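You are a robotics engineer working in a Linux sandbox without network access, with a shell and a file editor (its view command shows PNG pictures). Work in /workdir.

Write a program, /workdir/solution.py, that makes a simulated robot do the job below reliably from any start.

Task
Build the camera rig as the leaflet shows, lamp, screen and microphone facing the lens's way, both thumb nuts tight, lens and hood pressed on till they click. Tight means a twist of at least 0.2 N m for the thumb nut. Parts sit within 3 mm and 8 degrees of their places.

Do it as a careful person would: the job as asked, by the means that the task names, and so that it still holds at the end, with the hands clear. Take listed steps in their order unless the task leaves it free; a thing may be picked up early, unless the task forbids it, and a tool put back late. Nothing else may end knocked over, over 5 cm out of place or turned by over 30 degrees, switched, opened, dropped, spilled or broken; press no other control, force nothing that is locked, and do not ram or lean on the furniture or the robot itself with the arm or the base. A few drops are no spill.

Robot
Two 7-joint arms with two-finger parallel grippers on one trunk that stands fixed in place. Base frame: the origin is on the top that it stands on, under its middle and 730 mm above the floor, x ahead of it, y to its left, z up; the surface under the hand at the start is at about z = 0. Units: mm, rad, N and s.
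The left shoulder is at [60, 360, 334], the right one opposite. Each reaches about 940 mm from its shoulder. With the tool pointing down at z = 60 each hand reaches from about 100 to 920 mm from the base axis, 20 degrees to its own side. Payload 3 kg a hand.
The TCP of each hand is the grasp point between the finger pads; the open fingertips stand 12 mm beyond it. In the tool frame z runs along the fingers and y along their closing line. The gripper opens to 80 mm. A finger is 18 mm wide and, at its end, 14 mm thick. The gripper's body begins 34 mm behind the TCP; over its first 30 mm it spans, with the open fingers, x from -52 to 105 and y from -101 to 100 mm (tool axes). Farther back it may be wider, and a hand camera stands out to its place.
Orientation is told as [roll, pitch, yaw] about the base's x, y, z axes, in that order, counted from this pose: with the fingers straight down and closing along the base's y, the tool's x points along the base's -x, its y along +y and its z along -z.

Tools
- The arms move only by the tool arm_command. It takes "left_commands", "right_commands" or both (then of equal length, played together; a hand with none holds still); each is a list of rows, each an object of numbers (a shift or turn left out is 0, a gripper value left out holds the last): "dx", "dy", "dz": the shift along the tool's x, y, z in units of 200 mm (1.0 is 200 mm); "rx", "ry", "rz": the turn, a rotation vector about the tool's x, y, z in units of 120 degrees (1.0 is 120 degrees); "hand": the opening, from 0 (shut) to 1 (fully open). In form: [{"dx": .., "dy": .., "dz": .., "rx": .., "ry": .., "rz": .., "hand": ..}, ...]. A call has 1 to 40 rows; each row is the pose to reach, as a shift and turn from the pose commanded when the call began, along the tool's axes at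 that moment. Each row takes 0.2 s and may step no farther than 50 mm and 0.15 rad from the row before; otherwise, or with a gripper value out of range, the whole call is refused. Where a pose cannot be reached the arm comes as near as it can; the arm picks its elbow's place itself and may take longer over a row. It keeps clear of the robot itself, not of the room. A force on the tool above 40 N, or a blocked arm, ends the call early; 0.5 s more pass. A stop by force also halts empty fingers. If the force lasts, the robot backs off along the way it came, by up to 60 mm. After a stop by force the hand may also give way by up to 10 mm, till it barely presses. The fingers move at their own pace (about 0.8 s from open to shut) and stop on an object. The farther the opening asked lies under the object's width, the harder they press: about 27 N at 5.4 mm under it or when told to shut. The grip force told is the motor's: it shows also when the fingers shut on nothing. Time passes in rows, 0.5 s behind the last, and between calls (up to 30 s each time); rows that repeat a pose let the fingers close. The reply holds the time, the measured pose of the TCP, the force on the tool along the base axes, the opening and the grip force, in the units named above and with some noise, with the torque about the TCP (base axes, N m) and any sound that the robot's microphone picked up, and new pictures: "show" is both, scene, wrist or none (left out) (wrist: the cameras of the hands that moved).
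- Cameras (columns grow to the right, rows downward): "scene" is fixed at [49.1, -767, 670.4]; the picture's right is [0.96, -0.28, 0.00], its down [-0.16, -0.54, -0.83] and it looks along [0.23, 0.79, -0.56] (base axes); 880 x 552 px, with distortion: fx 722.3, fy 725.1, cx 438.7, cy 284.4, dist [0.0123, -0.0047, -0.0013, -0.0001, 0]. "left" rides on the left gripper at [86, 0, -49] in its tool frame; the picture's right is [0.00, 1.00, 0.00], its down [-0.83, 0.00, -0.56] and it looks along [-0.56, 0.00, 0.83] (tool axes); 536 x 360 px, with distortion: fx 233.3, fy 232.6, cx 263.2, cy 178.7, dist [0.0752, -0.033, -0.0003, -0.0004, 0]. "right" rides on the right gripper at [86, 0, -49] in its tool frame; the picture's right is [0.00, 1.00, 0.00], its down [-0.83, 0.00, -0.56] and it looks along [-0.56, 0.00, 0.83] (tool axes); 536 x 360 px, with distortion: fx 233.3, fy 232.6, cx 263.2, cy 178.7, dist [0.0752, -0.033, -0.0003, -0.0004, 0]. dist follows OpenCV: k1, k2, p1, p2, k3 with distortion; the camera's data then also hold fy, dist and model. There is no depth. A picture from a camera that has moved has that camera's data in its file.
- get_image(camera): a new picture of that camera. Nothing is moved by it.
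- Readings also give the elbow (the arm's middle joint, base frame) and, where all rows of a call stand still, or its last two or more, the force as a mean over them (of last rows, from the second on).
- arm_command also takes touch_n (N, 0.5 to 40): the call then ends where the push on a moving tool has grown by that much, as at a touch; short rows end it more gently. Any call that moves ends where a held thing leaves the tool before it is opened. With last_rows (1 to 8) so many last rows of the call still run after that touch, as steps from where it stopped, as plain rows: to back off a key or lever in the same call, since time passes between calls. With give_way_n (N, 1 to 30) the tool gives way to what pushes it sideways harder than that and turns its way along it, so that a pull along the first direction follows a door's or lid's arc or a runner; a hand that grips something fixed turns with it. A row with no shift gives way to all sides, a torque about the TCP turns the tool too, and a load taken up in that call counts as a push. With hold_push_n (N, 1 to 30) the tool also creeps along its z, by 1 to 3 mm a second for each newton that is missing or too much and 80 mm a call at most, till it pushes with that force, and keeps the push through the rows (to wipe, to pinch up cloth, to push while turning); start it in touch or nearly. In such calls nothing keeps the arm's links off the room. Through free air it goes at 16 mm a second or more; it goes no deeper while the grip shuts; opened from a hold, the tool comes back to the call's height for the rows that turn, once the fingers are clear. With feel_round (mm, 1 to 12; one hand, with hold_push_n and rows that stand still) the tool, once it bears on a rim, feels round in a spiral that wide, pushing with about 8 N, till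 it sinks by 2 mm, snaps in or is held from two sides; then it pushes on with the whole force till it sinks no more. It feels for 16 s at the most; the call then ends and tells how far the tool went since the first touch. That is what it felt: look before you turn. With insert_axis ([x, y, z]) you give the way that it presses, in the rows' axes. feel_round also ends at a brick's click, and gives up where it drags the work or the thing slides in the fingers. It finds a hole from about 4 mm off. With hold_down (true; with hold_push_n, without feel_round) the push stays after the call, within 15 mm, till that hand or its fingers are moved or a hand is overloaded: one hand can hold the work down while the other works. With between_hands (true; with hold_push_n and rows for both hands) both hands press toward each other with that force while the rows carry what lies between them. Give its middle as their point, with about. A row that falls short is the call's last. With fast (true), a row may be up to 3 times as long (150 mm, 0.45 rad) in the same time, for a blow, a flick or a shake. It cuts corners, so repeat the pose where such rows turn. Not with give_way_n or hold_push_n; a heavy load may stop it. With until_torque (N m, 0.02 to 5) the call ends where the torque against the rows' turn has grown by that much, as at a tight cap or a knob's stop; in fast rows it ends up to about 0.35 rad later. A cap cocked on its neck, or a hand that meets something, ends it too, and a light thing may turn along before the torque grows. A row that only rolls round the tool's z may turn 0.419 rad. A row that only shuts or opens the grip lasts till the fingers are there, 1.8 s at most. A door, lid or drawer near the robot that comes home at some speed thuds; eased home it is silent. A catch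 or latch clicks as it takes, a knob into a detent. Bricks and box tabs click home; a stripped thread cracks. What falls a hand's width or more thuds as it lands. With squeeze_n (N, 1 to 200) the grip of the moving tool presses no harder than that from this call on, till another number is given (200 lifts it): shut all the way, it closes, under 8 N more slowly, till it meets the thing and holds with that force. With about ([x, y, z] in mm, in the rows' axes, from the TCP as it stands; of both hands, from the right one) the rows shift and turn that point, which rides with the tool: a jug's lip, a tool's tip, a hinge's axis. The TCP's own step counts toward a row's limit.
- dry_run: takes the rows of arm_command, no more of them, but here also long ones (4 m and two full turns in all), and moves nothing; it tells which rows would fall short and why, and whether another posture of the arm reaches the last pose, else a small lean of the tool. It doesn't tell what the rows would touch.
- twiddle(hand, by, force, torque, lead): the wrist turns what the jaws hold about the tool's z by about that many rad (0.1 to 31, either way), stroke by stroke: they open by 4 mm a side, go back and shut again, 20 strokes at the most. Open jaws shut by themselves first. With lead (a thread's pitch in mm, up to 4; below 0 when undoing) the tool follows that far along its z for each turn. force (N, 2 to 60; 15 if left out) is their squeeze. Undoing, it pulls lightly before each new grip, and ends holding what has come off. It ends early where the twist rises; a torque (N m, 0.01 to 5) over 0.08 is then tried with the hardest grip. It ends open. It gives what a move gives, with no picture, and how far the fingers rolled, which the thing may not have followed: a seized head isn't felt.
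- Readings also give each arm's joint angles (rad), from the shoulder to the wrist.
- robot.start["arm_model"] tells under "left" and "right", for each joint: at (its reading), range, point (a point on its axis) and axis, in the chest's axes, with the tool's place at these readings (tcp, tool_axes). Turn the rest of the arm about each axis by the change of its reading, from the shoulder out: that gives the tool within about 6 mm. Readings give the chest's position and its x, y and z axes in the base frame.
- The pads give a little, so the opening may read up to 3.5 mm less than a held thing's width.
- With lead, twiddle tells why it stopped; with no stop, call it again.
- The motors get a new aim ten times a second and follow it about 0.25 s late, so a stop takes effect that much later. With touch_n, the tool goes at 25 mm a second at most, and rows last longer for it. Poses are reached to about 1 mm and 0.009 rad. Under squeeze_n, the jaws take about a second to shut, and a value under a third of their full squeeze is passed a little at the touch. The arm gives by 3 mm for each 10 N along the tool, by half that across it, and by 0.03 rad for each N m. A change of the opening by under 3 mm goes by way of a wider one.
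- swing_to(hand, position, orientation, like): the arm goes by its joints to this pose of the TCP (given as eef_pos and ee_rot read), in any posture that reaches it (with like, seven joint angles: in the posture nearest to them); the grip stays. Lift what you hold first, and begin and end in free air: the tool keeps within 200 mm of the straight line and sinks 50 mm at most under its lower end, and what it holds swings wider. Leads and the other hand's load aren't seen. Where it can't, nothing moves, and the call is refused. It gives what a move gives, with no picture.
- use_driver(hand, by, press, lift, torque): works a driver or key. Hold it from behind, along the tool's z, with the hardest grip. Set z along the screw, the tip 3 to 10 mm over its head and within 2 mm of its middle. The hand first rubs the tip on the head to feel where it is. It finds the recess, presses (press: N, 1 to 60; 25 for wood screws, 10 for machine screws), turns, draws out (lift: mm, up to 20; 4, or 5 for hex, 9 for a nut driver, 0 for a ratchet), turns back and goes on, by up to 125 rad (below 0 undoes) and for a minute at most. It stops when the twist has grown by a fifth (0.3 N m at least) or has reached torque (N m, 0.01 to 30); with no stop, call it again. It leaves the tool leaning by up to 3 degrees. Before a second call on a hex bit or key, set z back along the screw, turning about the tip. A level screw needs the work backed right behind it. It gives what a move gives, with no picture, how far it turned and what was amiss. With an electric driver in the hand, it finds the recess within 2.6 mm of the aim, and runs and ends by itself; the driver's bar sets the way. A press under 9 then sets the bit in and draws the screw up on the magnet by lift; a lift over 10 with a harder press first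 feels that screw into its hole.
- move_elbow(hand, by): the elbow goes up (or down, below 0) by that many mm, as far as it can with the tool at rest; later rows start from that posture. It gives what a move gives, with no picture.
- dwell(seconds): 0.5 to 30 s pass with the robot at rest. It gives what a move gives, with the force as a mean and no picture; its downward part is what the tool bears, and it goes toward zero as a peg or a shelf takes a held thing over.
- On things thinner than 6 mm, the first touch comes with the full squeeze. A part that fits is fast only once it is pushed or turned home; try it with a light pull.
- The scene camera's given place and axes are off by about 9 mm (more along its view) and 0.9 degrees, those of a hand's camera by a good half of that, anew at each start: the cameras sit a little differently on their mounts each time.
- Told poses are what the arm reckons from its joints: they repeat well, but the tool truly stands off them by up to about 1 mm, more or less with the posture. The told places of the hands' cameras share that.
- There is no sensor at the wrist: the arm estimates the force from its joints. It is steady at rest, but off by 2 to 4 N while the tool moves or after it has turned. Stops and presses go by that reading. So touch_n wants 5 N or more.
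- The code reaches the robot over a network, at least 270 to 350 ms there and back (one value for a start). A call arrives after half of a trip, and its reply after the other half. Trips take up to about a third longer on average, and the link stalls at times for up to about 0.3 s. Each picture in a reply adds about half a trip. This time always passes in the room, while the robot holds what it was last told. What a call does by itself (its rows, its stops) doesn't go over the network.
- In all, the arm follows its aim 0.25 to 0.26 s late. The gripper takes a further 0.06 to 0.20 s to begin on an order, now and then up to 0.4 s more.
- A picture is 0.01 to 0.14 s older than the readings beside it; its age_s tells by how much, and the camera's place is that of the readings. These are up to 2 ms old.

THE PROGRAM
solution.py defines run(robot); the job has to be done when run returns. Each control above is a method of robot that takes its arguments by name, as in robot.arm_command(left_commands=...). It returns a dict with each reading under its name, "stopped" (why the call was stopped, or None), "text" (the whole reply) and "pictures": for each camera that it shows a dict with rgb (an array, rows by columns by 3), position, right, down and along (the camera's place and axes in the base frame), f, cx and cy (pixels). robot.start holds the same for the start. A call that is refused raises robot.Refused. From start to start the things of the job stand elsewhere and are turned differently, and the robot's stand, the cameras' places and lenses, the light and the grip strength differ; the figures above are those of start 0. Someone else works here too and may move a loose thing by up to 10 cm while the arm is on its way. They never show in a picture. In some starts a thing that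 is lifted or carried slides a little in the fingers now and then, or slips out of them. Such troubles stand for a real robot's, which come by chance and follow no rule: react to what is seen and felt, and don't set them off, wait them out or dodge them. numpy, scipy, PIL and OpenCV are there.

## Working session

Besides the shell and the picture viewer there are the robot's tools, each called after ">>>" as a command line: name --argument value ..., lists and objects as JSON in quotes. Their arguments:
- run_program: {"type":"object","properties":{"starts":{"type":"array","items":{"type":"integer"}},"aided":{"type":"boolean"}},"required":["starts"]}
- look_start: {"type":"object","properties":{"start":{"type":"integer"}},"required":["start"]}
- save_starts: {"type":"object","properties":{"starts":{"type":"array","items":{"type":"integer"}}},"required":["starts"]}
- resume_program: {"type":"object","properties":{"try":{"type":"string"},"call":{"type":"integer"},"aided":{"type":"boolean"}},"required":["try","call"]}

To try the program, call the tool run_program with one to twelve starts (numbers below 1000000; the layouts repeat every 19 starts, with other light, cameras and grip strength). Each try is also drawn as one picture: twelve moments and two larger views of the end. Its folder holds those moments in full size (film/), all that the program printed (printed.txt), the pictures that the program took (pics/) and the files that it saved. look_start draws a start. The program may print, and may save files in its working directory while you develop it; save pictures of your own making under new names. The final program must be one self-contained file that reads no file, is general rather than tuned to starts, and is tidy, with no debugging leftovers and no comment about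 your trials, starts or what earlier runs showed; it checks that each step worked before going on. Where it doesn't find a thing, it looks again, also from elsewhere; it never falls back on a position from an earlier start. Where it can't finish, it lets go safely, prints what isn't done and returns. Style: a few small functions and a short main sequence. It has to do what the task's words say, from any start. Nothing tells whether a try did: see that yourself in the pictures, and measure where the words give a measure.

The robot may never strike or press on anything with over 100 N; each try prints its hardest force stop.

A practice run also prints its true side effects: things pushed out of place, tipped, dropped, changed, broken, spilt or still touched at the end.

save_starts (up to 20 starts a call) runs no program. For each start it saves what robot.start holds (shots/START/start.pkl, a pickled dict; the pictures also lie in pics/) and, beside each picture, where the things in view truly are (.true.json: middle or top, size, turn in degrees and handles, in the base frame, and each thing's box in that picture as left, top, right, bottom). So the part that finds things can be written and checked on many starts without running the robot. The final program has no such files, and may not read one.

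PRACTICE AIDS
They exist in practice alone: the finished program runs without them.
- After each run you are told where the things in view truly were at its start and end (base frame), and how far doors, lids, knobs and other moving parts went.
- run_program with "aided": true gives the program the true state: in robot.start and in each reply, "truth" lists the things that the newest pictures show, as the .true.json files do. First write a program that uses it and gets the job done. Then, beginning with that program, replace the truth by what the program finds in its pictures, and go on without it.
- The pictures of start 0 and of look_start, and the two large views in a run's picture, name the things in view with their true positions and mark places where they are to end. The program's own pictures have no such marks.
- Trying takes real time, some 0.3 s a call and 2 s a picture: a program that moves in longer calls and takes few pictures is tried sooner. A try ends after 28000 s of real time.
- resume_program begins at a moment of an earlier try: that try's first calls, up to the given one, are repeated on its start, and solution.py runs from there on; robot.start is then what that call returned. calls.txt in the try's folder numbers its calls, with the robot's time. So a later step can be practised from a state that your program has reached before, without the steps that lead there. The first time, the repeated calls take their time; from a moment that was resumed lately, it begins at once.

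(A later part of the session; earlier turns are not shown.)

```bash
cd /workdir/dev; cat i_bench.py j_plan.py
```

```text
from g_survey import *
from h_find import *
# ---------------------------------------------------------------- the robot and what it knows of its table

MAST = Shape(cylinder(55, (0, 40), 'slate'), block((-130, 50), 34, (0, 85), 'slate'), block((-90, -4), 22, (0, 900), 'slate'), step=7).points
# Camera places for the left arm (the right one mirrors them), each with the bearing and dip of the view.
SURVEY = [((400, 430, 400), 15, 45), ((450, 340, 400), 35, 62), ((410, 380, 400), 0, 85), ((270, 300, 400), 0, 88), ((250, 80, 400), -35, 88),
          ((420, -20, 400), -60, 75), ((430, 200, 385), -45, 50), ((400, 60, 370), 0, 40), ((440, -40, 400), 55, 55), ((430, 130, 400), 85, 80)]
NEXT_DOOR = [((440, -560, 400), 0, 45), ((470, -330, 400), -15, 52)]
# Parts that are easily told apart come first, so that they hide their pixels from the search for the others.
SEARCH_ORDER = ('baseplate', 'camera', 'release plate', 'filter', 'memory card', 'bridge bar', 'side grip', 'side grip', 'battery', 'power bank',
                'shock mount', 'thumb nut', 'thumb nut', 'windscreen', 'lens', 'monitor', 'hood', 'lamp', 'microphone')
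IN_HOLDER = {name: Shape(*SHAPES[name].solids, holder) for name, holder in HOLDERS.items()}
SURE = 0.8


def camera_at(place, bearing, dip):
    """The tool pose that puts the hand camera at a place, looking along a bearing and down by dip degrees."""
    return shift(*place) @ turn(Z, bearing) @ turn(Y, dip - 55.8) @ TOOL_DOWN @ shift(*-CAMERA_MOUNT[:3, 3])


class Bench:
    """Both arms, the things of known shape, other clutter and the flat bounds of the room."""

    def __init__(self, robot):
        self.robot, self.arms = robot, [Arm(robot, side) for side in ('left', 'right')]
        self.things, self.clutter, self.bounds = [], np.zeros((0, 3)), np.array([[0, 0, 1, 272.0]])
        self.parked = {}

    def other(self, arm):
        return self.arms[arm is self.arms[0]]

    def named(self, name):
        return [thing for thing in self.things if thing.name == name]

    def rig(self):
        return [thing for thing in self.things if thing.lineage()[-1].name == 'baseplate']

    def standing(self, without=()):
        """The things that no hand holds."""
        return [thing for thing in self.things if thing.lineage()[-1].parent is None and thing not in without]

    def obstacles(self, arm, without=(), parked=False):
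        other = self.other(arm)
        points = np.vstack([MAST, self.clutter] + [thing.points() for thing in self.standing(without)])
        return Obstacles(points, self.bounds, self.parked[other] if parked else other.spheres())

    def look(self, arm):
        picture = self.robot.get_image(camera=arm.side)['pictures'][arm.side]
        hidden = np.vstack([self.other(arm).spheres(), arm.chain.trunk_balls()])
        snapshot(self, arm, picture, hidden)  # dev
        return View(picture, arm, hidden)

    def go(self, arm, poses):
        """Takes the tool to the first of the poses that it can reach on a clear way; False if there is none."""
        obstacles = self.obstacles(arm)
        postures, costs = arm.postures(np.array(poses), obstacles, arm.shape(), 8)
        return any(arm.travel(q, obstacles) for q in postures[np.isfinite(costs)][:4])

    def park(self, arm):
        home = shift(330, arm.outward * 430, 480) @ TOOL_DOWN
        if np.abs(gap(arm.pose, home)).max() > 10 and not self.go(arm, [home]):
            raise Trouble(f'the {arm.side} arm finds no way to its side')
        self.parked[arm] = arm.spheres()


def take_survey(bench, stray=0):
    """Pictures of the whole table from both hands, from places up to stray mm off the usual ones."""
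    views = []
    for arm in bench.arms:
        bench.park(bench.other(arm))
        mirrored = [((x, arm.outward * y, z), arm.outward * bearing, dip) for (x, y, z), bearing, dip in SURVEY]
        for place, bearing, dip in NEXT_DOOR * (arm.side == 'right') + mirrored:
            if bench.go(arm, [camera_at(place + stray * RNG.uniform((-1, -0.5, 0), (0.3, 0.5, 0.5)), bearing, dip)]):
                views.append(bench.look(arm))
    bench.park(bench.arms[1])
    return views


def table_area(bench, margin=0):
    """Low and high corner of the stretch of table in front of the leaflet."""
    x, y = bench.named('leaflet')[0].pose[:2, 3]
    return (40, y - 520 - margin), (x + 190, y + 500)


def look_round(bench, point):
    """Pictures of a place on the table from several sides."""
    arm, views = bench.arms[int(point[1] < 0) if point[0] > 300 else int(point[1] > 0)], []
    bench.park(bench.other(arm))
    facing = np.degrees(np.arctan2(*(point - arm.chain.points[0])[1::-1]))
    for bearing, dip in ((-75, 55), (0, 50), (0, 85), (75, 55)):
        sight = (turn(Z, facing + bearing) @ turn(Y, dip))[:3, 0]
        if bench.go(arm, [camera_at(point * [1, 1, 0] - distance * sight, facing + bearing, dip) for distance in (270, 330, 400, 470)]):
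            views.append(bench.look(arm))
    return views


def find_part(name, votes, views, others):
    return find(name, IN_HOLDER.get(name, SHAPES[name]), shift(z=5 * (name in HOLDERS)), votes, views, others)


def find_parts(bench, views, enough):
    """Adds the parts that are not yet known. Returns the others: their names and the likeliest things."""
    votes, doubtful = Votes(views, bench.things, *table_area(bench)), []
    wanted = [(name, SURE) for k, name in enumerate(SEARCH_ORDER) if SEARCH_ORDER[:k + 1].count(name) > len(bench.named(name))]
    for k, (name, least) in enumerate(wanted):
        belief, thing = find_part(name, votes, views, bench.things)
        log('found', name, float(belief)) if belief < 0.85 else None  # dev
        if belief > least:
            bench.things.append(thing)
        elif [name for name, _ in wanted[:k + 1]].count(name) <= SEARCH_ORDER.count(name):
            wanted.append((name, enough))
        else:
            doubtful.append((name, thing))
    return doubtful


def map_room(bench, views):
    """Sharpens the camera mounts on the parts, and notes the walls and the clutter."""
    parts = [thing for thing in bench.things if thing.name in SHAPES]
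    fit([on_table(part) for part in parts] + [Leeway(arm.mount, (3, 3, 3, 0.5, 0.5, 0.5)) for arm in bench.arms]
        + [Leeway(view, (0.4, 0.4, 0.4, 0.06, 0.06, 0.06)) for view in views], views, bench.things, (3, 2), 150)
    for arm in bench.arms:
        arm.mount.seat = arm.mount.local
    leaflet = bench.named('leaflet')[0].pose
    back, left = turn(Z, heading(leaflet))[:3, :2].T
    bench.bounds = np.array([[*Z, 0], [*-back, -back @ leaflet[:3, 3] - 195], [*-left, -left @ leaflet[:3, 3] - 680]])
    clutter = find_clutter(views, bench.things, *table_area(bench, 220))
    apart = cKDTree(np.vstack([thing.points()[:, :2] for thing in bench.things])).query(clutter[:, :2])[0]
    bench.clutter = clutter[(apart > 22) & (clutter @ back < back @ leaflet[:3, 3] + 130)]


def explore(bench):
    """Looks the table over till the leaflet and all parts are found."""
    for arm in bench.arms:
        arm.move(moved(arm.pose, Z * max(0, 400 - arm.pose[2, 3])))
    views, doubtful = [], []
    for k, enough in enumerate((SURE, 0.75, 0.7, 0.62, 0.55)):
        places = [thing.centre for _, thing in doubtful if thing]
        views += sum((look_round(bench, place) for place in places), []) if places and k != 3 else take_survey(bench, 25 * k)
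        if not bench.things:
            bench.things = find_leaflets(calibrate(bench.arms, views), views)
        doubtful = find_parts(bench, views, enough) if bench.things else [('leaflet', None)]
        if not doubtful:
            return map_room(bench, views)
    raise Stuck('these are nowhere to be seen: ' + ', '.join(name for name, _ in doubtful))
from i_bench import *
# ---------------------------------------------------------------- choosing how to hold a part

TILTS = span(-60, 60, 12)
SPINS = np.array([turn(Z, yaw) for yaw in range(0, 360, 15)])
# Pinches: width, bearing of the closing line (0: along y), the pads' middle, its sideways shifts, the level that the tips stay above, awkwardness.
PINCHES = {
    'baseplate': [(18, 90, (55, 38, 112), (0,), 14, 0), (18, 0, (55, 38, 112), (0,), 14, 0.3)],
    'release plate': [(70, 90, (0, 0, 0), (0, 11, -11), 0, 0), (40, 0, (0, 0, 0), (0, 20, -20), 0, 0), (32, 90, (0, 0, 12), (0,), 11.5, 0.3),
                      (10, 0, (0, 0, 12), (0,), 11.5, 0.5)],
    'power bank': [(32, 0, (0, 0, 30), (0, 16, -16), 13, 0), (60, 90, (0, 0, 30), (0,), 13, 0)],
    'camera': [(53, 0, (0, -3.5, 51), (0,), 0, 0), (46, 0, (0, 0, 56), (38, -38), 0, 0.8)],
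    'memory card': [(2.2, 90, (0, 0, 31), (0,), 20, 0)],
    'battery': [(18, 90, (0, 0, 40), (0,), 30, 0), (30, 0, (0, 0, 40), (0,), 30, 0)],
    'side grip': [(27.8, 0, (0, 0, 79), (0,), 0, 0)],
    'bridge bar': [(36, 0, (0, 0, 0), (0, 20, -20, 45, -45, 70, -70), -0.5, 0), (12, 90, (-24, 0, 8), (0,), 7.5, 1)],
    'thumb nut': [(27, 0, (0, 0, 0), (0,), 0, 0)],
    'lens': [(48, 0, (0, 0, 28), (0,), 8, 0)],
    'hood': [(53.6, 0, (0, 0, 15), (0,), 0, 0)],
    'shock mount': [(24, 0, (0, 0, 13), (0,), 0, 0), (20, 90, (0, 0, 13), (0,), 0, 0)],
    'lamp': [(56, 90, (0, 0, 40), (0,), 0, 0), (22, 0, (0, 0, 42), (0, 12, -12), 0, 0.2)],
    'microphone': [(19, 90, (0, 0, 25), (0, 22), 0, 0)],
    'filter': [(3, 0, (0, 0, 54), (0, 12, -12), 48, 0)],
    'windscreen': [(29.2, 0, (0, 0, 19), (0,), 0, 0)],
    'monitor': [(20, 0, (0, 0, 48), (0, 25, -25), 0, 0)],
}
STRETCH = span(0, 240, 8)
ROOMY = 18.0


class Hold:
    """The tool's pose in a part's frame, the width between the pads and how awkward it is."""

    def __init__(self, pose, width, cost=0.0):
        self.pose, self.width, self.cost = pose, width, cost


def symmetries(name):
    return SPINS[::1 if name in ROUND else 24 if name in ONE_WAY else 12]


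def holds(part, tilts=TILTS):
    """Ways to hold a part that stands upright."""
    found = []
    for width, bearing, middle, shifts, level, cost in PINCHES[part.name]:
        for aside, flip, tilt in itertools.product(shifts, (0, 180)[:1 + (part.name in ONE_WAY)], tilts):
            lift = max(0, level + 1.5 + 9 * np.abs(turn(Y, tilt)[0, :3]).sum() - middle[2])
            pose = shift(*middle) @ turn(Z, bearing) @ shift(aside, 0, lift) @ turn(Z, flip) @ turn(Y, tilt) @ TOOL_DOWN @ shift(z=-3)
            if (part.shape.depth(apply(pose, HAND_BALLS[:, :3])) - HAND_BALLS[:, 3]).min() > 1:
                found.append(Hold(pose, width, cost + abs(tilt) / 100 + 0.1 * (tilt < 0) + abs(aside) / 50))
    return found


def cover(shape):
    """Small spheres all over a shape."""
    points = shape.points[np.unique(np.rint(shape.points / 7), axis=0, return_index=True)[1]]
    return np.c_[points, np.full(len(points), 1.0)]


def carried(spheres, pose):
    return np.c_[apply(pose, spheres[:, :3]), spheres[:, 3]]


def clearance(obstacles, poses, opening):
    """Room round the hand at each pose; the fingers may come 2.5 mm closer to things than the body."""
    shape = hand_balls(opening)
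    return np.minimum(obstacles.hand_room(poses, shape[:len(HAND_BALLS)]) - 2.5, obstacles.hand_room(poses, shape[len(HAND_BALLS):]))


def way_out(obstacles, pose, way, length, opening, load=np.zeros((0, 4))):
    """Shifts that lead length mm along way and then up to where hand and load have most room, and the least room on them; None if blocked."""
    offsets = np.outer(np.minimum(STRETCH, length), way) + np.outer(np.maximum(STRETCH - length, 0), Z)
    poses, rooms, best = moved(np.tile(pose, (len(offsets), 1, 1)), offsets), [], (2.0, None)
    for i, out in enumerate(STRETCH >= length):
        if i % 5 == 0:
            rooms.extend(clearance(obstacles, poses[i:i + 5], opening))
        room = min(rooms[i], obstacles.hand_room(poses[i:i + 1], load)[0]) if out and len(load) else rooms[i]
        if out and room > best[0] + 1:
            best = room, (np.array([length * way, offsets[i]]), min(rooms[:i + 1]))
        if room < 0.2 or best[0] > ROOMY:
            break
    return best[1]


class Stop:
    """Where a hand picks up or sets down: the hold, the part's pose, the opening, and the ways out when empty and when laden."""

    def __init__(self, hold, part_pose, opening, load, empty, laden):
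        self.hold, self.part_pose, self.pose, self.opening, self.load = hold, part_pose, part_pose @ hold.pose, opening, load
        self.empty, self.laden, self.cost = empty[0], laden[0], hold.cost / 2 + 1.5 / (1 + min(empty[1], laden[1]))
        self.arm = self.postures = None

    def sweep(self):
        """Spheres that cover what the arm and its load pass through."""
        hand, spheres = hand_balls(self.opening), [self.arm.chain.link_balls(self.postures[:1])[1][0] + [0, 0, 0, 4]]
        for way, shape in ((self.empty, hand), (self.laden, np.vstack([hand, self.load]))):
            spheres += [carried(shape, moved(self.pose, share * offset)) for offset in way for share in (0, 0.33, 0.67, 1)]
        return np.vstack(spheres)


def reachable(arm, obstacles, stops):
    """Copies of those stops whose ways the arm can follow, with its postures at the stop and at the ends of both ways."""
    shape, poses = HAND_BALLS[::6], np.array([stop.pose for stop in stops])
    q, cost = arm.postures(poses, obstacles, shape, -8)
    postures = [q]
    for ways in np.array([(stop.empty, stop.laden) for stop in stops]).transpose(1, 2, 0, 3):
        end = q
        for offsets in ways:
            end, ok = arm.chain.solve(moved(poses, offsets), end, 7)
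            cost[~ok | (arm.chain.slack(end) < 0.08) | (obstacles.arm_room(arm.chain, end, shape) < -8)] = np.inf
        postures.append(end)
    for shunned in arm.shunned:
        cost += 2 * (np.abs(poses - shunned).max(1) < [0.3, 0.3, 0.3, 25]).all(1)
    for k in np.flatnonzero(np.isfinite(cost)):
        stop = copy.copy(stops[k])
        stop.arm, stop.postures, stop.cost = arm, np.array(postures)[:, k], stop.cost + cost[k]
        yield stop


def stops_at(bench, part, poses, options, wider, length, without=()):
    """Stops for the optional holds on a part at any of the poses, which it leaves by length mm along its own z; the things without are ignored."""
    arms = [part.parent] if part.parent in bench.arms else bench.arms
    obstacles, spheres, stops = bench.obstacles(arms[0], [part, *without], parked=True), cover(SHAPES[part.name]), []
    for hold in options:
        opening, load = min(80, hold.width + wider), carried(spheres, inv(hold.pose))
        for part_pose in poses[clearance(obstacles, poses @ hold.pose, opening) > 0.2]:
            pose = part_pose @ hold.pose
            empty = way_out(obstacles, pose, -pose[:3, 2], 56, opening) or way_out(obstacles, pose, Z, 56, opening)
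            laden = empty and way_out(obstacles, pose, part_pose[:3, 2], length, opening, load)
            if laden:
                stops.append(Stop(hold, part_pose, opening, load, empty, laden))
    return [stop for arm in arms if stops for stop in reachable(arm, bench.obstacles(arm, [part, *without], parked=True), stops)]


def picks_of(bench, part, options, without=()):
    return stops_at(bench, part, part.pose @ symmetries(part.name), options, 14, 24, without)


def places_for(bench, part, step, options, without=()):
    if part.name == 'thumb nut':
        options = [hold for hold in options if hold.pose[2, 2] < -0.998 and abs(hold.pose[0, 3]) < 2]
    return stops_at(bench, part, step.goal(bench) @ symmetries(part.name), options, 7, step.depth + 14, without)


def cheapest(stops):
    return min(stops, key=lambda stop: stop.cost, default=None)


def best_pair(picks, places):
    """The cheapest pick and place that share arm and hold; None if there are none."""
    best = {(stop.arm, stop.hold): stop for stop in sorted(places, key=lambda stop: -stop.cost)}
    pairs = [(pick, best[pick.arm, pick.hold]) for pick in picks if (pick.arm, pick.hold) in best]
    return min(pairs, key=lambda pair: pair[0].cost + pair[1].cost, default=None)


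def note_blockers(stops, things):
    """Notes for each stop which of the things are in its way, and adds their number to its cost."""
    for stop in stops:
        spheres = stop.sweep()
        stop.blockers = []
        for thing in things:
            near = spheres[np.linalg.norm(spheres[:, :3] - thing.centre, axis=1) < spheres[:, 3] + thing.shape.radius + 5]
            if len(near) and (thing.shape.depth(apply(inv(thing.pose), near[:, :3])) - near[:, 3]).min() < 4:
                stop.blockers.append(thing)
        stop.cost += len(stop.blockers)
    return stops


def free_spots(bench, part, count=10):
    """Poses on the table with room all round, away from the rig and its front, best first."""
    leaflet, base = bench.named('leaflet')[0].pose, bench.named('baseplate')[0].pose
    spots = grid(span(180, leaflet[0, 3] + 80, 20), leaflet[1, 3] + span(-330, 370, 20))
    trunks = [apply(shift(*arm.chain.points[0]), 90 * cylinder(90, (0, 1), 'white').ring(90, 10)) for arm in bench.arms]
    points = np.vstack([bench.obstacles(bench.arms[0], [part]).tree.data, *trunks])
    room = cKDTree(points[:, :2]).query(spots)[0] - np.hypot(*SHAPES[part.name].points[:, :2].T).max()
    x, y, _ = apply(inv(base), np.c_[spots, 0 * room]).T
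    from_rig = np.hypot(np.maximum(np.abs(x) - 100, 0), np.maximum(np.abs(y + 90) - 150, 0))
    from_trunk = np.min([np.linalg.norm(spots - arm.chain.points[0][:2], axis=1) for arm in bench.arms], 0)
    score = np.where(room > 12, np.minimum(room, 90) + 0.4 * np.minimum(from_rig, 110) + 0.3 * np.minimum(from_trunk, 300), -np.inf)
    for _ in range(count):
        best = spots[score.argmax()]
        if np.isfinite(score.max()):
            yield shift(*best)
        score[np.linalg.norm(spots - best, axis=1) < 45] = -np.inf
```

```bash
cd /workdir/dev; cat k_hands.py l_steps.py m_main.py harness.py; cat cl.sh
```

```text
from j_plan import *
# ---------------------------------------------------------------- the leaflet's steps


class Step:
    """A part, what it goes on, its pose there, and how far it slides on along its own -z."""

    def __init__(self, name, host, seat, depth):
        self.name, self.host, self.seat, self.depth = name, host, seat, depth

    def goal(self, bench):
        return bench.named(self.host)[0].pose @ self.seat


STEPS = [
    Step('release plate', 'baseplate', shift(0, -25, 14), 8),
    Step('power bank', 'baseplate', shift(-45, 36, 14), 12),
    Step('camera', 'release plate', shift(z=12), 9),
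    Step('memory card', 'camera', shift(40, 0, 44.3), 20),
    Step('battery', 'camera', shift(-40, 0, 34.3), 30),
    Step('side grip', 'baseplate', shift(-76, -25, 14), 105),
    Step('side grip', 'baseplate', shift(76, -25, 14), 105),
    Step('bridge bar', 'baseplate', shift(0, -25, 105), 14),
    Step('thumb nut', 'baseplate', shift(-76, -25, 113), 6),
    Step('thumb nut', 'baseplate', shift(76, -25, 113), 6),
    Step('lens', 'camera', shift(0, -23, 33.2) @ FORWARD, 7),
    Step('hood', 'lens', shift(z=44), 8),
    Step('shock mount', 'bridge bar', shift(34, 0, 8), 12),
    Step('lamp', 'bridge bar', shift(-24, 0, 8), 12),
    Step('microphone', 'shock mount', shift(z=22), 12),
    Step('filter', 'lamp', shift(0, -13.3, 4), 36),
    Step('windscreen', 'microphone', shift(0, -13, 25.5) @ FORWARD, 30),
    Step('monitor', 'baseplate', shift(55, 38, 125), 12),
]
TIGHT_SPOTS = ('release plate', 'lens', 'hood', 'windscreen')
CLICKING = ('lens', 'hood')
ON_STUDS = ('shock mount', 'lamp', 'microphone', 'monitor')

# ---------------------------------------------------------------- picking up and putting on


class Lost(Trouble):
    """A thing is not where it was thought to be."""

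    def __init__(self, thing):
        super().__init__(f'the {thing.name} is not where it was')
        self.thing = thing


def enter(bench, stop, laden):
    """Brings the hand to the outer end of its way in to a stop. The stop is shunned till the visit has worked."""
    arm = stop.arm
    bench.park(bench.other(arm))
    arm.shunned.append(stop.pose)
    if not arm.travel(stop.postures[1 + laden], bench.obstacles(arm)):
        raise Trouble(f'the {arm.side} arm finds no clear way')
    arm.way_back = [moved(stop.pose, offset) for offset in (stop.laden if laden else stop.empty)]


def leave(arm, way):
    arm.shunned.pop()
    arm.way_back = [moved(arm.aim, offset) for offset in way]
    arm.back_out()


def check_grip(arm):
    if not -4.5 < arm.opening - arm.hold.width < 2.5 or arm.opening < 0.3 * arm.hold.width:
        raise Lost(arm.held)


def confirm(bench, part, view):
    """Fits a standing part to a close view; if it fits badly, tries farther off."""
    start, tried = part.local, []
    for spread, reach in ((2.5, 16), (10, 50), (10, 50)):
        part.local = start
        hunt(on_table(part), [part], [view], bench.things, np.array([1, 1, 0, 0, 0, 1.5 * (part.name not in ROUND)]) * spread, reach)
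        tried.append((settle(part, [view], bench.things, (4, 2, 2), 400, (0,)) - 0.1 * bool(tried), part.local))
        if tried[0][0] > 0.75:
            break
    belief, part.local = max(tried, key=lambda t: t[0])
    log('close-up', part.name, [round(t[0].item(), 2) for t in tried], gap(start, part.local)[[0, 1, 5]])  # dev
    if belief < 0.45:
        part.local = start
        raise Lost(part)


def pick(bench, part, stop):
    arm, before = stop.arm, part.pose
    log('===== pick', part.name, arm.side, f'w{stop.hold.width} tilt {np.degrees(np.arcsin(stop.hold.pose[2, 0])):.0f} cost {stop.cost:.1f}')  # dev
    arm.set_opening(stop.opening)
    enter(bench, stop, False)
    arm.reach(arm.way_back[0])
    confirm(bench, part, bench.look(arm))
    if np.abs(gap(before, part.pose)).max() > 6:
        arm.shunned.pop()
        raise Trouble(f'the {part.name} has moved')
    pose = part.pose @ inv(before) @ stop.pose
    arm.reach(moved(pose, 0.6 * stop.empty[0]), pose, step=5, touch_n=9)
    arm.set_opening(0)
    log('opening', arm.opening, stop.hold.width)  # dev
    if part.shape is IN_HOLDER.get(part.name):
        bench.things.append(Thing('holder', Shape(HOLDERS[part.name]), part.pose))
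    part.shape, part.parent = SHAPES[part.name], arm
    part.local = nudge(gap(arm.pose, pose) * [1, 0, 1, 0, 1, 0]) @ inv(stop.hold.pose)
    arm.held, arm.hold, arm.load = part, stop.hold, stop.load
    check_grip(arm)
    leave(arm, stop.laden)
    check_grip(arm)


def in_hand(part, spread=(1, 0.15, 0.8, 0.4, 1, 0.4)):
    return Leeway(part, spread, inv(part.local))


def gauge_grip(bench, arm, view):
    """Fits the held part to a view; if it has slid in the fingers, notes the new hold."""
    part, start, tried = arm.held, arm.held.local, []
    for spread, reach in ((1.5, 16), (6, 40), (12, 60)):
        part.local = start
        hunt(in_hand(part), [part], [view], bench.things, spread * np.array([1, 0.1, 1, 0, 1.4, 0]), reach)
        tried.append((fit([in_hand(part)], [view], bench.things, (4, 2))[0] - 0.12 * bool(tried), part.local))
        if tried[0][0] > 0.55:
            break
    part.local = max(tried, key=lambda t: t[0])[1]
    slid = gap(inv(part.local), arm.hold.pose)
    log('grip', [round(t[0].item(), 2) for t in tried], slid)  # dev
    if np.abs(slid).max() > 3.5:
        arm.hold, arm.load = Hold(inv(part.local), arm.hold.width), carried(cover(part.shape), part.local)
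        raise Slid(f'the {part.name} has slid in the fingers')


def play_of(part):
    """How a fitted part may sit on its host."""
    yaw = 0 if part.name in ROUND else 2 if part.name in ON_STUDS else 0.6
    return Leeway(part, (0.25, 0.25, 0.1, 0.15, 0.15, yaw), anchor=part.seat)


def gauge_rig(bench, view, first=True, extra=()):
    """Fits the rig to a close view, together with the extra leeways."""
    base, *fitted = sorted(bench.rig(), key=lambda thing: len(thing.lineage()))
    stand = Leeway(base, (3, 3, 0.6, 0.1, 0.1, 1), anchor=shift(*base.pose[:2, 3]) @ turn(Z, heading(base.pose)))
    if first:
        hunt(stand, bench.rig(), [view], bench.things, (3, 3, 0.5, 0, 0, 0.8))
    mount = Leeway(view.mount, (0.8, 0.8, 0.8, 0.15, 0.15, 0.15), anchor=view.mount.seat)
    support = fit([stand, *extra, *map(play_of, fitted), mount], [view], bench.things, (4, 2, 2))
    log('rig', support.round(2), 'base', stand.strayed().round(1), 'mount', mount.strayed().round(1), *[e.strayed().round(1) for e in extra])  # dev
    return support


def line_up(bench, arm, host, hover):
    """Brings the held part from the end of its way in to a pose on its host, as the hand camera sees both."""
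    part, view = arm.held, bench.look(arm)
    gauge_grip(bench, arm, view)
    grip = in_hand(part)
    gauge_rig(bench, view, True, [grip])
    if np.abs(gap(arm.aim, arm.way_back[0])).max() > 1:
        arm.reach(arm.way_back[0])
    for _ in range(3):
        arm.ease_to(host.pose @ hover @ inv(part.local))
        gauge_rig(bench, bench.look(arm), False, [grip])
        off = gap(host.pose @ hover, part.pose)
        log('off', off.round(1))  # dev
        if np.abs(off).max() < 1.5:
            break
    arm.ease_to(host.pose @ hover @ inv(part.local))


def insert(arm, step, goal):
    """Slides the held part home, feeling for the opening if it bears on the rim. True if it is home."""
    axis, replies = goal[:3, 2], []

    def to_go():
        return gap(goal, arm.held.pose)[2]

    def push(till, stride, force):
        replies.append(arm.move(moved(arm.aim, -axis * (to_go() - till)), step=stride, touch_n=force))
        log('push', f'{till:.0f}', gap(goal, arm.held.pose).round(1), 'TOUCH' * bool(replies[-1]['stopped']), replies[-1].get('heard') or '')  # dev
        return replies[-1]['stopped']

    if push(step.depth - 4, 1, 6) and to_go() > step.depth - 2.5:
        replies.append(arm.follow([arm.aim] * 2, hold_push_n=10, feel_round=3, insert_axis=(-axis @ arm.aim[:3, :3]).tolist()))
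        log('felt', gap(goal, arm.held.pose).round(1), replies[-1]['stopped'], replies[-1].get('heard') or '')  # dev
        if to_go() > step.depth - 2:
            return False
    if to_go() > 6:
        push(3, 3, 8)
    push(-7, 1, 18 if step.name in CLICKING else 12)
    clicked = any('snap' in str(reply.get('heard')) for reply in replies)
    return clicked or (to_go() < 2.2 and step.name not in CLICKING)


def screw_on(arm, step, goal):
    """Sets the held nut on its rod and turns it till it is tight. True if it is then down on the bar."""
    arm.move(moved(arm.aim, -12 * Z), step=1, touch_n=6)
    log('on rod', gap(goal, arm.held.pose).round(1))  # dev
    for _ in range(5):
        reply = arm.twiddle(by=20, lead=1.25, torque=0.33)
        log('twiddled', gap(goal, arm.held.pose).round(1), reply['fingers rolled'], reply['stopped'])  # dev
        if 'torque asked for' in str(reply['stopped']):
            return gap(goal, arm.held.pose)[2] < 2.2
    return False


def let_go(arm, stop):
    arm.held, arm.load = None, arm.load[:0]
    arm.set_opening(max(stop.opening, arm.opening))
    leave(arm, stop.empty)


def put_on(bench, arm, step):
    """Takes the held part to the rig and fits it."""
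    part, host = arm.held, bench.named(step.host)[0]
    stop = cheapest(places_for(bench, part, step, [arm.hold]))
    if stop is None:
        raise Trouble(f'the {part.name} cannot be put on as it is held')
    seat = inv(host.pose) @ stop.part_pose
    enter(bench, stop, True)
    for _ in range(3):
        check_grip(arm)
        line_up(bench, arm, host, seat @ shift(z=step.depth + 4))
        save(bench, '_hover')  # dev
        if (screw_on if part.name == 'thumb nut' else insert)(arm, step, host.pose @ seat):
            break
        check_grip(arm)
        arm.reach(arm.way_back[0], step=5)
    else:
        raise Trouble(f'the {part.name} does not go on')
    part.parent, part.local, part.seat = host, step.seat, step.seat
    let_go(arm, stop)
    check_seated(bench, part, step, bench.look(arm))


def check_seated(bench, part, step, view):
    gauge_rig(bench, view)
    loose = Leeway(part, (1.5, 1.5, 5, 2, 2, 3 * (part.name not in ROUND)), anchor=step.seat)
    hunt(loose, [part], [view], bench.things, (1, 1, 4, 0, 0, 2 * (part.name not in ROUND)))
    support = fit([loose], [view], bench.things, (3, 2))[0]
    log('seated', part.name, support, colour_match(part, [view], bench.things), loose.strayed().round(1))  # dev
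    part.local = step.seat @ turn(Z, np.clip(loose.strayed()[5], -5, 5))
    gauge_rig(bench, view, False)


def put_down(bench, arm, targets):
    """Stands the held part on the table, at the first of the targets (sets of poses) where it can."""
    part = arm.held
    stop = next(filter(None, (cheapest(stops_at(bench, part, poses, [arm.hold], 14, 24)) for poses in targets)), None)
    if stop is None:
        raise Stuck(f'there is no room to put the {part.name} down')
    enter(bench, stop, True)
    check_grip(arm)
    gauge_grip(bench, arm, bench.look(arm))
    pose = stop.part_pose @ inv(part.local)
    arm.reach(arm.way_back[0])
    arm.reach(moved(pose, 6 * Z), step=5, touch_n=9)
    arm.move(moved(pose, -5 * Z), step=1, touch_n=6)
    log('put down', gap(stop.part_pose, part.pose).round(1))  # dev
    part.parent, part.local = None, shift(*part.pose[:2, 3]) @ turn(Z, heading(part.pose))
    let_go(arm, stop)
    confirm(bench, part, bench.look(arm))
from k_hands import *
# ---------------------------------------------------------------- making room for a step


def loose_parts(bench, but=None):
    """The parts that stand on the table by themselves and may be set aside."""
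    return [thing for thing in bench.things if thing.name in PINCHES and thing.name not in ('baseplate', *HOLDERS) and thing.parent is None and thing is not but]


def clear_way(bench, part, step=None, depth=0):
    """Sets aside one thing that keeps the part from being picked up or put on."""
    others, options = loose_parts(bench, part), holds(part)
    ends = [note_blockers(picks_of(bench, part, options, others), others)]
    if step:
        ends.append(note_blockers(places_for(bench, part, step, options, others), others))
    if not all(ends) or depth > 2:
        raise Stuck(f'no hand gets at the {part.name} or its place')
    stops = step and best_pair(*ends) or [cheapest(end) for end in ends]
    blockers = [thing for stop in stops for thing in stop.blockers]
    nearest = min(others, key=lambda thing: min(np.linalg.norm(thing.centre - stop.pose[:3, 3]) for stop in stops))
    set_aside(bench, min(blockers, key=lambda thing: -thing.centre[2], default=nearest), depth=depth + 1)


def move_to(bench, part, targets, depth=0):
    """Carries a part to the first of the targets (sets of poses on the table) that it can be carried to."""
    options = holds(part)
    picks = picks_of(bench, part, options)
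    if not picks:
        clear_way(bench, part, depth=depth)
        return move_to(bench, part, targets, depth)
    options = list({stop.hold: None for stop in sorted(picks, key=lambda stop: stop.cost)})[:12]
    for poses in targets:
        pair = best_pair(picks, stops_at(bench, part, poses, options, 14, 24))
        if pair:
            pick(bench, part, pair[0])
            return put_down(bench, pair[0].arm, [pair[1].part_pose[None]])
    raise Stuck(f'there is no room for the {part.name}')


def set_aside(bench, part, places=(), depth=0):
    """Moves a part to a free spot; with places, turned so that it can be carried from there to one of them."""
    def targets():
        options = list({stop.hold: None for stop in sorted(places, key=lambda stop: stop.cost)})[:6]
        for spot in free_spots(bench, part):
            onward = places and best_pair(stops_at(bench, part, spot @ SPINS[::2], options, 14, 24), places)
            if onward or not places:
                yield onward[0].part_pose @ symmetries(part.name) if onward else spot @ SPINS[::3]

    log('##### set aside', part.name, len(places))  # dev
    move_to(bench, part, targets(), depth)


def arrange(bench, step):
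    """Moves things till a part for the step can be carried to its seat in one go. Returns that part and where to pick it."""
    for _ in range(8):
        parts = [part for part in bench.named(step.name) if part.parent is None]
        options = holds(parts[0])
        places = {part: places_for(bench, part, step, options) for part in parts}
        picks = {part: picks_of(bench, part, options) for part in parts}
        pairs = {part: best_pair(picks[part], places[part]) for part in parts}
        part = min(parts, key=lambda part: sum(stop.cost for stop in pairs[part]) if pairs[part] else 1e3 - bool(picks[part]))
        if pairs[part]:
            return part, pairs[part][0]
        if picks[part] and places[part] and part.name not in HOLDERS:
            set_aside(bench, part, places[part])
        else:
            clear_way(bench, part, step)
    raise Stuck(f'the way of the {step.name} stays blocked')


def foresee(bench, base_pose):
    """Builds the rig in thought. Returns the parts that it would shut in, or None if a part could not be put on."""
    trial, shut_in = copy.copy(bench), []
    trial.things = [copy.copy(thing) for thing in bench.things]
    base = trial.named('baseplate')[0]
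    base.local = base_pose
    for step in STEPS:
        parts, loose = [part for part in trial.named(step.name) if part.parent is None], loose_parts(trial)
        options = holds(parts[0])
        if step.name in TIGHT_SPOTS and not places_for(trial, parts[0], step, options, loose):
            return None
        for part in parts:
            if np.linalg.norm(part.centre - base.centre) < 220 and not picks_of(trial, part, options, loose):
                shut_in.append(bench.things[trial.things.index(part)])
        parts[0].parent, parts[0].local, parts[0].shape = trial.named(step.host)[0], step.seat, SHAPES[step.name]
    return list(dict.fromkeys(shut_in))


def make_room(bench):
    """Turns the baseplate round if its front has no room, and rescues the parts that the rig would shut in."""
    base = bench.named('baseplate')[0]
    shut_in = foresee(bench, base.pose)
    if shut_in is None:
        log('##### turn base')  # dev
        move_to(bench, base, [(base.pose @ turn(Z, 180))[None]])
        shut_in = foresee(bench, base.pose)
    log('##### shut in', shut_in and [part.name for part in shut_in])  # dev
    for part in shut_in or ():
        if part.name not in HOLDERS:
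            set_aside(bench, part)
from l_steps import *
# ---------------------------------------------------------------- the job


def look_again(bench, thing):
    """Finds a thing that is no longer where it was: first round that place, then all over the table."""
    place = thing.centre
    bench.things.remove(thing)
    for stray in (None, 0, 70):
        views = look_round(bench, place) if stray is None else take_survey(bench, stray)
        area = (place[:2] - 170, place[:2] + 170) if stray is None else table_area(bench)
        belief, found = find_part(thing.name, Votes(views, bench.things, *area), views, bench.things)
        log('look again', thing.name, belief, found and found.pose[:3, 3])  # dev
        if belief > 0.7:
            return bench.things.append(found)
    raise Stuck(f'the {thing.name} is nowhere to be seen')


def recover(bench, trouble):
    """Gets the hands out of where they are, and finds what was lost."""
    for arm in bench.arms:
        if arm.held and isinstance(trouble, Lost) and trouble.thing is arm.held:
            arm.held.parent, arm.held.local = None, arm.held.pose
            arm.held, arm.load = None, arm.load[:0]
            arm.set_opening(min(80, arm.hold.width + 14))
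        arm.back_out()
    if isinstance(trouble, Lost):
        look_again(bench, trouble.thing)


def persist(bench, task, *arguments):
    """Does a task, starting it afresh after any trouble."""
    trouble = None
    for _ in range(8):
        try:
            if trouble:
                recover(bench, trouble)
            return task(bench, *arguments)
        except Stuck:
            raise
        except Trouble as new:
            trouble = new
            print(f'{trouble}; trying again')
            log('!!!!!', trouble)  # dev
    raise Stuck(str(trouble))


def carry_out(bench, step):
    for arm in bench.arms:
        if arm.held and arm.held.name == step.name and places_for(bench, arm.held, step, [arm.hold]):
            return put_on(bench, arm, step)
        if arm.held:
            put_down(bench, arm, (spot @ SPINS[::2] for spot in free_spots(bench, arm.held)))
    part, stop = arrange(bench, step)
    pick(bench, part, stop)
    put_on(bench, stop.arm, step)


def run(robot):
    bench, to_do = Bench(robot), list(STEPS)
    bench, to_do = begin(bench, to_do)  # dev
    try:
        if not bench.things:  # dev
            explore(bench)
            save(bench, '_explored')  # dev
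        if len(to_do) == len(STEPS):  # dev
            persist(bench, make_room)
        while to_do:
            bench.done = len(STEPS) - len(to_do); save(bench, f'_{bench.done}')  # dev
            persist(bench, carry_out, to_do[0])
            to_do.pop(0)
    except Trouble as trouble:
        print(f'Stopped, because {trouble}. Not fitted: {", ".join(step.name for step in to_do)}.')
    for arm in bench.arms:
        bench.park(arm)
    save(bench, '_end')  # dev
"""dev only: logging robot proxy, checkpoints"""
import sys; sys.path.insert(0,'/workdir/dev')
import os
os.environ.setdefault('OMP_NUM_THREADS','1'); os.environ.setdefault('OPENBLAS_NUM_THREADS','1')
import pickle,time,resource,numpy as np,cv2
cv2.setNumThreads(1)
np.set_printoptions(precision=2,suppress=True,linewidth=200)
class Proxy:
    def __init__(s,robot,n=0): s._r=robot; s.n=n; s.start=robot.start; s.Refused=robot.Refused; s.clock=0; s.log=LOG[0]=open('calls.log','a',buffering=1)
    def __getstate__(s): return dict(n=s.n)
    def __setstate__(s,d): s.__dict__.update(d)
    def __getattr__(s,k):
        if k.startswith('_'): raise AttributeError(k)
        f=getattr(s._r,k)
        def call(**a):
            s.n+=1
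            short={q:(len(v) if q.endswith('commands') else np.round(v,2).tolist() if isinstance(v,(list,float)) else v) for q,v in a.items() if q not in('like','orientation')}
            try: r=f(**a)
            except Exception as e:
                s.log.write(f'{s.n} {k} {short} REFUSED {e}\n'); raise
            side=a.get('hand') or ('left' if 'left_commands' in a else 'right')
            if 'clock' in r:
                s.clock=r['clock']
                extra={q:v for q,v in r.items() if not q.startswith(('left','right','chest')) and q not in('clock','text','pictures','truth','stopped')}
                s.log.write(f"{s.n} t{r['clock']:.0f} {k} {short} -> {np.array(r[side+'_eef_pos'])} F{np.array(r[side+'_force'])} M{np.array(r[side+'_wrist_torque'])} o{r[side+'_opening']} g{r[side+'_gripper_force']} {r['stopped'] or ''} {extra or ''}\n")
                open('texts.log','a').write(f"--- {s.n}\n{r['text']}\n")
            else: s.log.write(f'{s.n} {k} {short}\n')
            return r
        return call
def save(bench,tag=''):
    for a in bench.arms: a.reply={k:v for k,v in a.reply.items() if k!='pictures'}
    pickle.dump(bench,open(f'ck_{bench.robot.n:04d}{tag}.pkl','wb'))
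def load(path,robot=None):
    bench=pickle.load(open(path,'rb'))
    if robot is not None:
        bench.robot=Proxy(robot,bench.robot.n)
        for a in bench.arms: a.robot=bench.robot
    return bench
def mem(): return resource.getrusage(resource.RUSAGE_SELF).ru_maxrss//1024

LOG=[None]
def log(*a):
    if LOG[0] is not None: LOG[0].write('      # '+' '.join(f'{x:.2f}' if isinstance(x,float) else str(x) for x in a)+'\n')
def snapshot(bench,arm,picture,hidden):
    os.makedirs('views',exist_ok=True); T=bench.things
    things=[(t.name,len(t.shape.solids),t.local,None if t.parent is None else T.index(t.parent) if t.parent in T else t.parent.side) for t in T]
    pickle.dump(dict(side=arm.side,pic={k:v for k,v in picture.items() if k!='rgb'},png=cv2.imencode('.png',picture['rgb'])[1],pose=arm.pose,opening=arm.opening,hidden=hidden,
        mount=arm.mount.local,things=things,poses={a.side:a.pose for a in bench.arms}),open(f'views/{bench.robot.n:04d}.pkl','wb'))

RESUME=[None]
def begin(bench,to_do):
    robot=bench.robot
    if RESUME[0]:
        bench=load(RESUME[0],robot); return bench,to_do[getattr(bench,'done',0):]
    bench.robot=Proxy(robot)
    for a in bench.arms: a.robot=bench.robot
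    return bench,to_do
#!/bin/bash
grep -E "^ +#|passed its limit|left the tool|REFUSED|thud|blocked|short" "$1/calls.log" | grep -vE "${3:-NOTHING}" | sed -E "s/arm_command //; s/'(left|right)_commands'/rows/; s/ M\[[^]]*\]//; s/\(the readings are from after the stop\)//; s/; the commanded pose [^{]*//; s/the force on the tool changed by as much as was asked/TOUCH/; s/stopped in //; s/\((left|right) hand\)//; s/ +/ /g; s/\[ /[/g; s/'//g; s/^ # //; s/-0\. /0 /g; s/\. / /g; s/-0\.\]/0]/g; s/\.\]/]/g; s/ +/ /g" | cut -c1-${2:-200}
```

```bash
cd /workdir; grep -h REFUSED runs/016_start*/calls.log | cut -c1-400 | awk '{$1="";print}' | sort | uniq -c | sort -rn | head -20; grep -A3 -h "swing" runs/016_start10/texts.log | head -30 | cut -c1-600
```

```text
      7  swing_to {'hand': 'left', 'position': [291.33, -46.12, 387.87]} REFUSED it found no way there; nothing moved
      1  swing_to {'hand': 'right', 'position': [396.36, -146.42, 363.83]} REFUSED it found no way there; nothing moved
```

```bash
cd /workdir; grep -n "passed its limit" runs/016_start14/calls.log | cut -c1-500; n=$(grep -n "passed its limit" runs/016_start14/calls.log | head -1 | cut -d: -f1); sed -n "$((n-8)),$((n+8))p" runs/016_start14/calls.log | cut -c1-330; cat dev/replay.py; cat /tmp/sh.py; cat /tmp/f2.py; ls runs/016_start14 | head -40
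```

```text
163:122 t230 swing_to {'hand': 'right', 'position': [417.16, -152.12, 205.83]} -> [505.6 -81.7 184. ] F[ 2.5 -5.8  3.8] M[ 0.54 -0.01 -0.68] o1.6 g23.8 stopped (right hand): the force on the tool passed its limit at 40 N (the readings are from after the stop); the commanded pose is now the measured one {'stops so far': '1, the hardest at 40 N', 'stopped (right hand)': 'the force on the tool passed its limit at 40 N (the readings are from after the stop); the commanded pose is now the measured on
164:      # !!!!! the right arm does not get through: stopped (right hand): the force on the tool passed its limit at 40 N (the readings are from after the stop); the commanded pose is now the measured one
116 t218 arm_command {'right_commands': 1} -> [540.6 257.4  68.1] F[-3.8  6.2 -3.5] M[-0.35 -0.21 -0.54] o15.9 g0.1  
117 get_image {'camera': 'right'}
      # close-up memory card [0.88] [ 0.18 -1.2   0.41]
118 t222 arm_command {'right_commands': 12, 'touch_n': 9} -> [588.1 258.3  39.7] F[-2.6  0.1 -0.3] M[ 0.15 -0.17 -0.14] o15.9 g0.0  
119 t223 arm_command {'right_commands': 1} -> [588.5 258.1  40.1] F[-2.8 -0.5  0. ] M[ 0.19 -0.18 -0.09] o1.6 g23.8  
      # opening 1.60 2.20
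120 t224 arm_command {'right_commands': 3} -> [588.2 258.2  72.4] F[-0.6  0.3 -2.1] M[ 0.02 -0.24 -0.31] o1.6 g24.0  
121 t227 swing_to {'hand': 'right', 'position': [587.78, 259.01, 312.49]} -> [588.7 258.6 312.7] F[-1.4 -0.1 -2.4] M[ 0.1  -0.26 -0.13] o1.6 g24.1  
122 t230 swing_to {'hand': 'right', 'position': [417.16, -152.12, 205.83]} -> [505.6 -81.7 184. ] F[ 2.5 -5.8  3.8] M[ 0.54 -0.01 -0.68] o1.6 g23.8 stopped (right hand): the force on the tool passed its limit at 40 N (the readings are from after the stop); the commanded pose is now the measured one {'stops so far': '1, the harde
      # !!!!! the right arm does not get through: stopped (right hand): the force on the tool passed its limit at 40 N (the readings are from after the stop); the commanded pose is now the measured one
123 t234 swing_to {'hand': 'right', 'position': [417.16, -152.12, 205.83]} -> [ 417.5 -152.2  206.3] F[  8.3 -12.1   6.3] M[0.06 0.2  0.49] o1.6 g24.3  {'stops so far': '1, the hardest at 40 N'}
124 t235 swing_to {'hand': 'right', 'position': [417.16, -152.12, 145.83]} -> [ 417.4 -151.6  145.7] F[  7.7 -13.8   6.5] M[0.09 0.11 0.45] o1.6 g24.2  {'stops so far': '1, the hardest at 40 N'}
125 get_image {'camera': 'right'}
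      # grip [0.0, -0.12, -0.12] [-0.03 -0.   -0.45 -0.    0.01 -0.  ]
      # rig [0.73 0.   0.   0.75 0.81] base [-0.4 -1.2 -0.3  0.  -0.   0.1] mount [ 0.  -0.3 -0.4 -0.  -0.   0. ] [-0.  0. -0.  0. -0.  0.]
126 t237 arm_command {'right_commands': 1} -> [ 417.4 -151.9  140. ] F[  6.9 -12.3   7.7] M[-0.01  0.07  0.47] o1.6 g24.1  {'stops so far': '1, the hardest at 40 N'}
127 t238 arm_command {'right_commands': 3, 'touch_n': 9} -> [ 417.  -152.7  129.1] F[ 0.6 -2.2  0.7] M[-0.08  0.12 -0.07] o1.6 g24.1  {'stops so far': '1, the hardest at 40 N'}
from harness import *
from devlib import *
from m_main import *
class Shot:
    def __init__(s,run,n):
        d=pickle.load(open(f'/workdir/runs/{run}/views/{n:04d}.pkl','rb')); s.d=d; s.n=n
        s.arms={k:FakeArm(k,d['mount']) for k in d['poses']}
        for k,a in s.arms.items(): a.pose=d['poses'][k]
        s.arm=s.arms[d['side']]; pic=dict(d['pic'],rgb=cv2.imdecode(d['png'],1))
        s.view=mkview(s.arm,pic,d['pose'],d['opening'],d['hidden']); s.things=[]
        for name,ns,local,parent in d['things']:
            shape=LEAFLET if name=='leaflet' else Shape(HOLDERS['filter']) if name=='holder' else IN_HOLDER[name] if name in IN_HOLDER and ns==2 else SHAPES[name]
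            s.things.append(Thing(name,shape,local))
        for t,(_,_,_,p) in zip(s.things,d['things']): t.parent=None if p is None else s.arms[p] if isinstance(p,str) else s.things[p]
        s.held=next((t for t in s.things if t.parent is s.arm),None)
        s.rig=[t for t in s.things if t.lineage()[-1].name=='baseplate']; s.base=s.rig[0] if s.rig else None
    def named(s,n): return [t for t in s.things if t.name==n]
    def nominal(s):
        for t in s.rig[1:]:
            t.local=min((seat for n,seat in [(x.name,x.seat) for x in STEPS] if n==t.name),key=lambda T:np.linalg.norm(T[:3,3]-t.local[:3,3]))
    def draw(s,things=None,z=1.6,crop=(70,30,466,330)):
        v=s.view; im=(255*np.clip(v.image*.5,0,1)**.6).astype(np.uint8); x0,y0,x1,y1=crop
        M=np.array([[-z,0,z*x1],[0,-z,z*y1]],float); im=cv2.warpAffine(im,M,(int(z*(x1-x0)),int(z*(y1-y0))),flags=cv2.INTER_CUBIC)
        for t in (s.rig+[s.held]*(s.held is not None) if things is None else things):
            m=Match(v,t,s.things,2,1500)
            for p,o,w in zip(m.pixels,m.offsets,m.weights/np.maximum(m.expected,1e-6)):
                q=M@np.r_[p,1]; cv2.circle(im,(int(q[0]*8),int(q[1]*8)),5,(0,255,0) if w>.3 and abs(o)<.6 else (255,255,0) if w>.3 else (255,0,255),-1,8,3)
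        cv2.putText(im,str(s.n),(3,14),0,.5,(255,0,0),1); return im
def shots(run): return [int(os.path.basename(f)[:4]) for f in sorted(glob.glob(f'/workdir/runs/{run}/views/*.pkl'))]
import sys; sys.path.insert(0,'/workdir/dev')
from replay import *
# usage: sh.py run:n ...
ims=[]
for a in sys.argv[1:]:
    r,n=a.split(':'); s=Shot(r,int(n)); ims.append(s.draw([t for t in s.things if t.name!='leaflet' and s.view.may_show(t)],z=1.5))
sheet(ims,3)
import sys; sys.path.insert(0,'/workdir/dev')
from harness import *
from devlib import *
from i_bench import *
def go(s):
    t0=time.time(); b=load('/workdir/runs/010_start1/ck_0045_explored.pkl'); arms,V=load_survey(s); real=b.arms; b.arms=arms
    for v in V: del v.rgb
    b.things=find_leaflets(calibrate(arms,V),V); nl=len(b.things); m1=mem()
    missing=find_parts(b,V); m2=mem(); map_room(b,V); truth=truth_start(s); line=[]
    for t in b.things[nl:]:
        n=t.name; g=sorted((gap(T,t.pose) for m,T in truth if m==n),key=lambda g:np.hypot(*g[:2]))
        if g:
            d=np.hypot(*g[0][:2]); a=0 if n in ROUND else abs(g[0][5]) if n in ONE_WAY else min(abs(g[0][5]),180-abs(g[0][5]))
            if (d>2 or a>2.5) and not (n=='thumb nut' and d>25): line.append(f'{n} BAD({d:.0f},{a:.0f})')
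    print(s,f'{time.time()-t0:.0f}s',nl,'leaflets',missing,line,len(b.clutter),m1,m2,mem(),flush=True)
    b.arms=real
    for a,f in zip(real,arms): a.mount=f.mount
    pickle.dump(b,open(f'/tmp/bench{s}.pkl','wb'))
for s in map(int,sys.argv[1:]): go(s)
calls.log
calls.txt
ck_0049_0.pkl
ck_0049_explored.pkl
ck_0063_hover.pkl
ck_0068_1.pkl
ck_0084_hover.pkl
ck_0090_2.pkl
ck_0105_hover.pkl
ck_0110_3.pkl
ck_0129_hover.pkl
ck_0135_4.pkl
ck_0152_hover.pkl
ck_0158_5.pkl
ck_0173_hover.pkl
ck_0179_6.pkl
ck_0193_hover.pkl
ck_0199_7.pkl
ck_0214_hover.pkl
ck_0220_8.pkl
ck_0259_hover.pkl
ck_0365_end.pkl
film
film.png
pics
printed.txt
solution.py
texts.log
views
```

```bash
cd /workdir; awk '/^--- 12[1-3]$/,/^--- 124$/' runs/016_start14/texts.log | cut -c1-1200 | head -70
```

```text
--- 121
clock: 226.8
left_eef_pos: [329.9, 429.9, 479.6]
left_ee_rot: [0.0, 0.002, -0.001]
left_force: [-0.3, 1.7, -1.6]
left_wrist_torque: [-0.28, -0.01, 0.11]
left_opening: 59.9
left_gripper_force: 0.0
left_joint angles: [-0.237, -0.881, -0.01, 2.438, -0.007, 1.587, -0.246]
left_elbow: [-126.0, 316.2, 598.9]
right_eef_pos: [588.7, 258.6, 312.7]
right_ee_rot: [0.0, 1.045, -3.104]
right_force: [-1.4, -0.1, -2.4]
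right_wrist_torque: [0.1, -0.26, -0.13]
right_opening: 1.6
right_gripper_force: 24.1
right_joint angles: [0.871, 0.663, 0.14, 1.386, -1.36, 0.86, -1.375]
right_elbow: [218.0, -155.1, 532.9]
chest position: [0.2, 0.1, 334.0]
chest axes: [[1.0, 0.0, 0.0], [0.0, 1.0, 0.0], [0.0, 0.0, 1.0]]
--- 122
clock: 230.3
left_eef_pos: [329.9, 430.1, 479.6]
left_ee_rot: [0.0, 0.002, -0.001]
left_force: [-1.3, 1.3, -2.6]
left_wrist_torque: [-0.26, -0.08, 0.21]
left_opening: 59.9
left_gripper_force: 0.1
left_joint angles: [-0.237, -0.883, -0.01, 2.438, -0.007, 1.587, -0.246]
left_elbow: [-126.0, 316.2, 598.9]
right_eef_pos: [505.6, -81.7, 184.0]
right_ee_rot: [-0.024, 1.046, 0.562]
right_force: [2.5, -5.8, 3.8]
right_wrist_torque: [0.54, -0.01, -0.68]
right_opening: 1.6
right_gripper_force: 23.8
right_joint angles: [0.602, 0.824, -0.049, 1.281, 0.0, 2.082, -0.028]
right_elbow: [300.0, -199.8, 488.1]
chest position: [0.2, -0.0, 334.0]
chest axes: [[1.0, -0.0002, 0.0], [0.0002, 1.0, 0.0], [0.0, 0.0, 1.0]]
stops so far: 1, the hardest at 40 N
stopped (right hand): the force on the tool passed its limit at 40 N (the readings are from after the stop); the commanded pose is now the measured one
--- 123
clock: 234.0
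left_eef_pos: [330.0, 429.9, 479.5]
left_ee_rot: [0.0, 0.002, -0.001]
left_force: [-0.9, 1.1, -2.4]
left_wrist_torque: [-0.3, -0.01, 0.31]
left_opening: 59.9
left_gripper_force: 0.1
left_joint angles: [-0.237, -0.881, -0.01, 2.438, -0.007, 1.587, -0.246]
left_elbow: [-126.0, 316.2, 598.9]
right_eef_pos: [417.5, -152.2, 206.3]
right_ee_rot: [0.0, 1.042, -1.375]
right_force: [8.3, -12.1, 6.3]
right_wrist_torque: [0.06, 0.2, 0.49]
right_opening: 1.6
right_gripper_force: 24.3
right_joint angles: [0.344, -0.052, -0.171, 2.634, 1.244, 1.134, 0.627]
right_elbow: [124.7, -351.7, 654.1]
chest position: [0.2, 0.1, 334.0]
chest axes: [[1.0, -0.0001, 0.0], [0.0001, 1.0, 0.0], [0.0, 0.0, 1.0]]
stops so far: 1, the hardest at 40 N
--- 124
```

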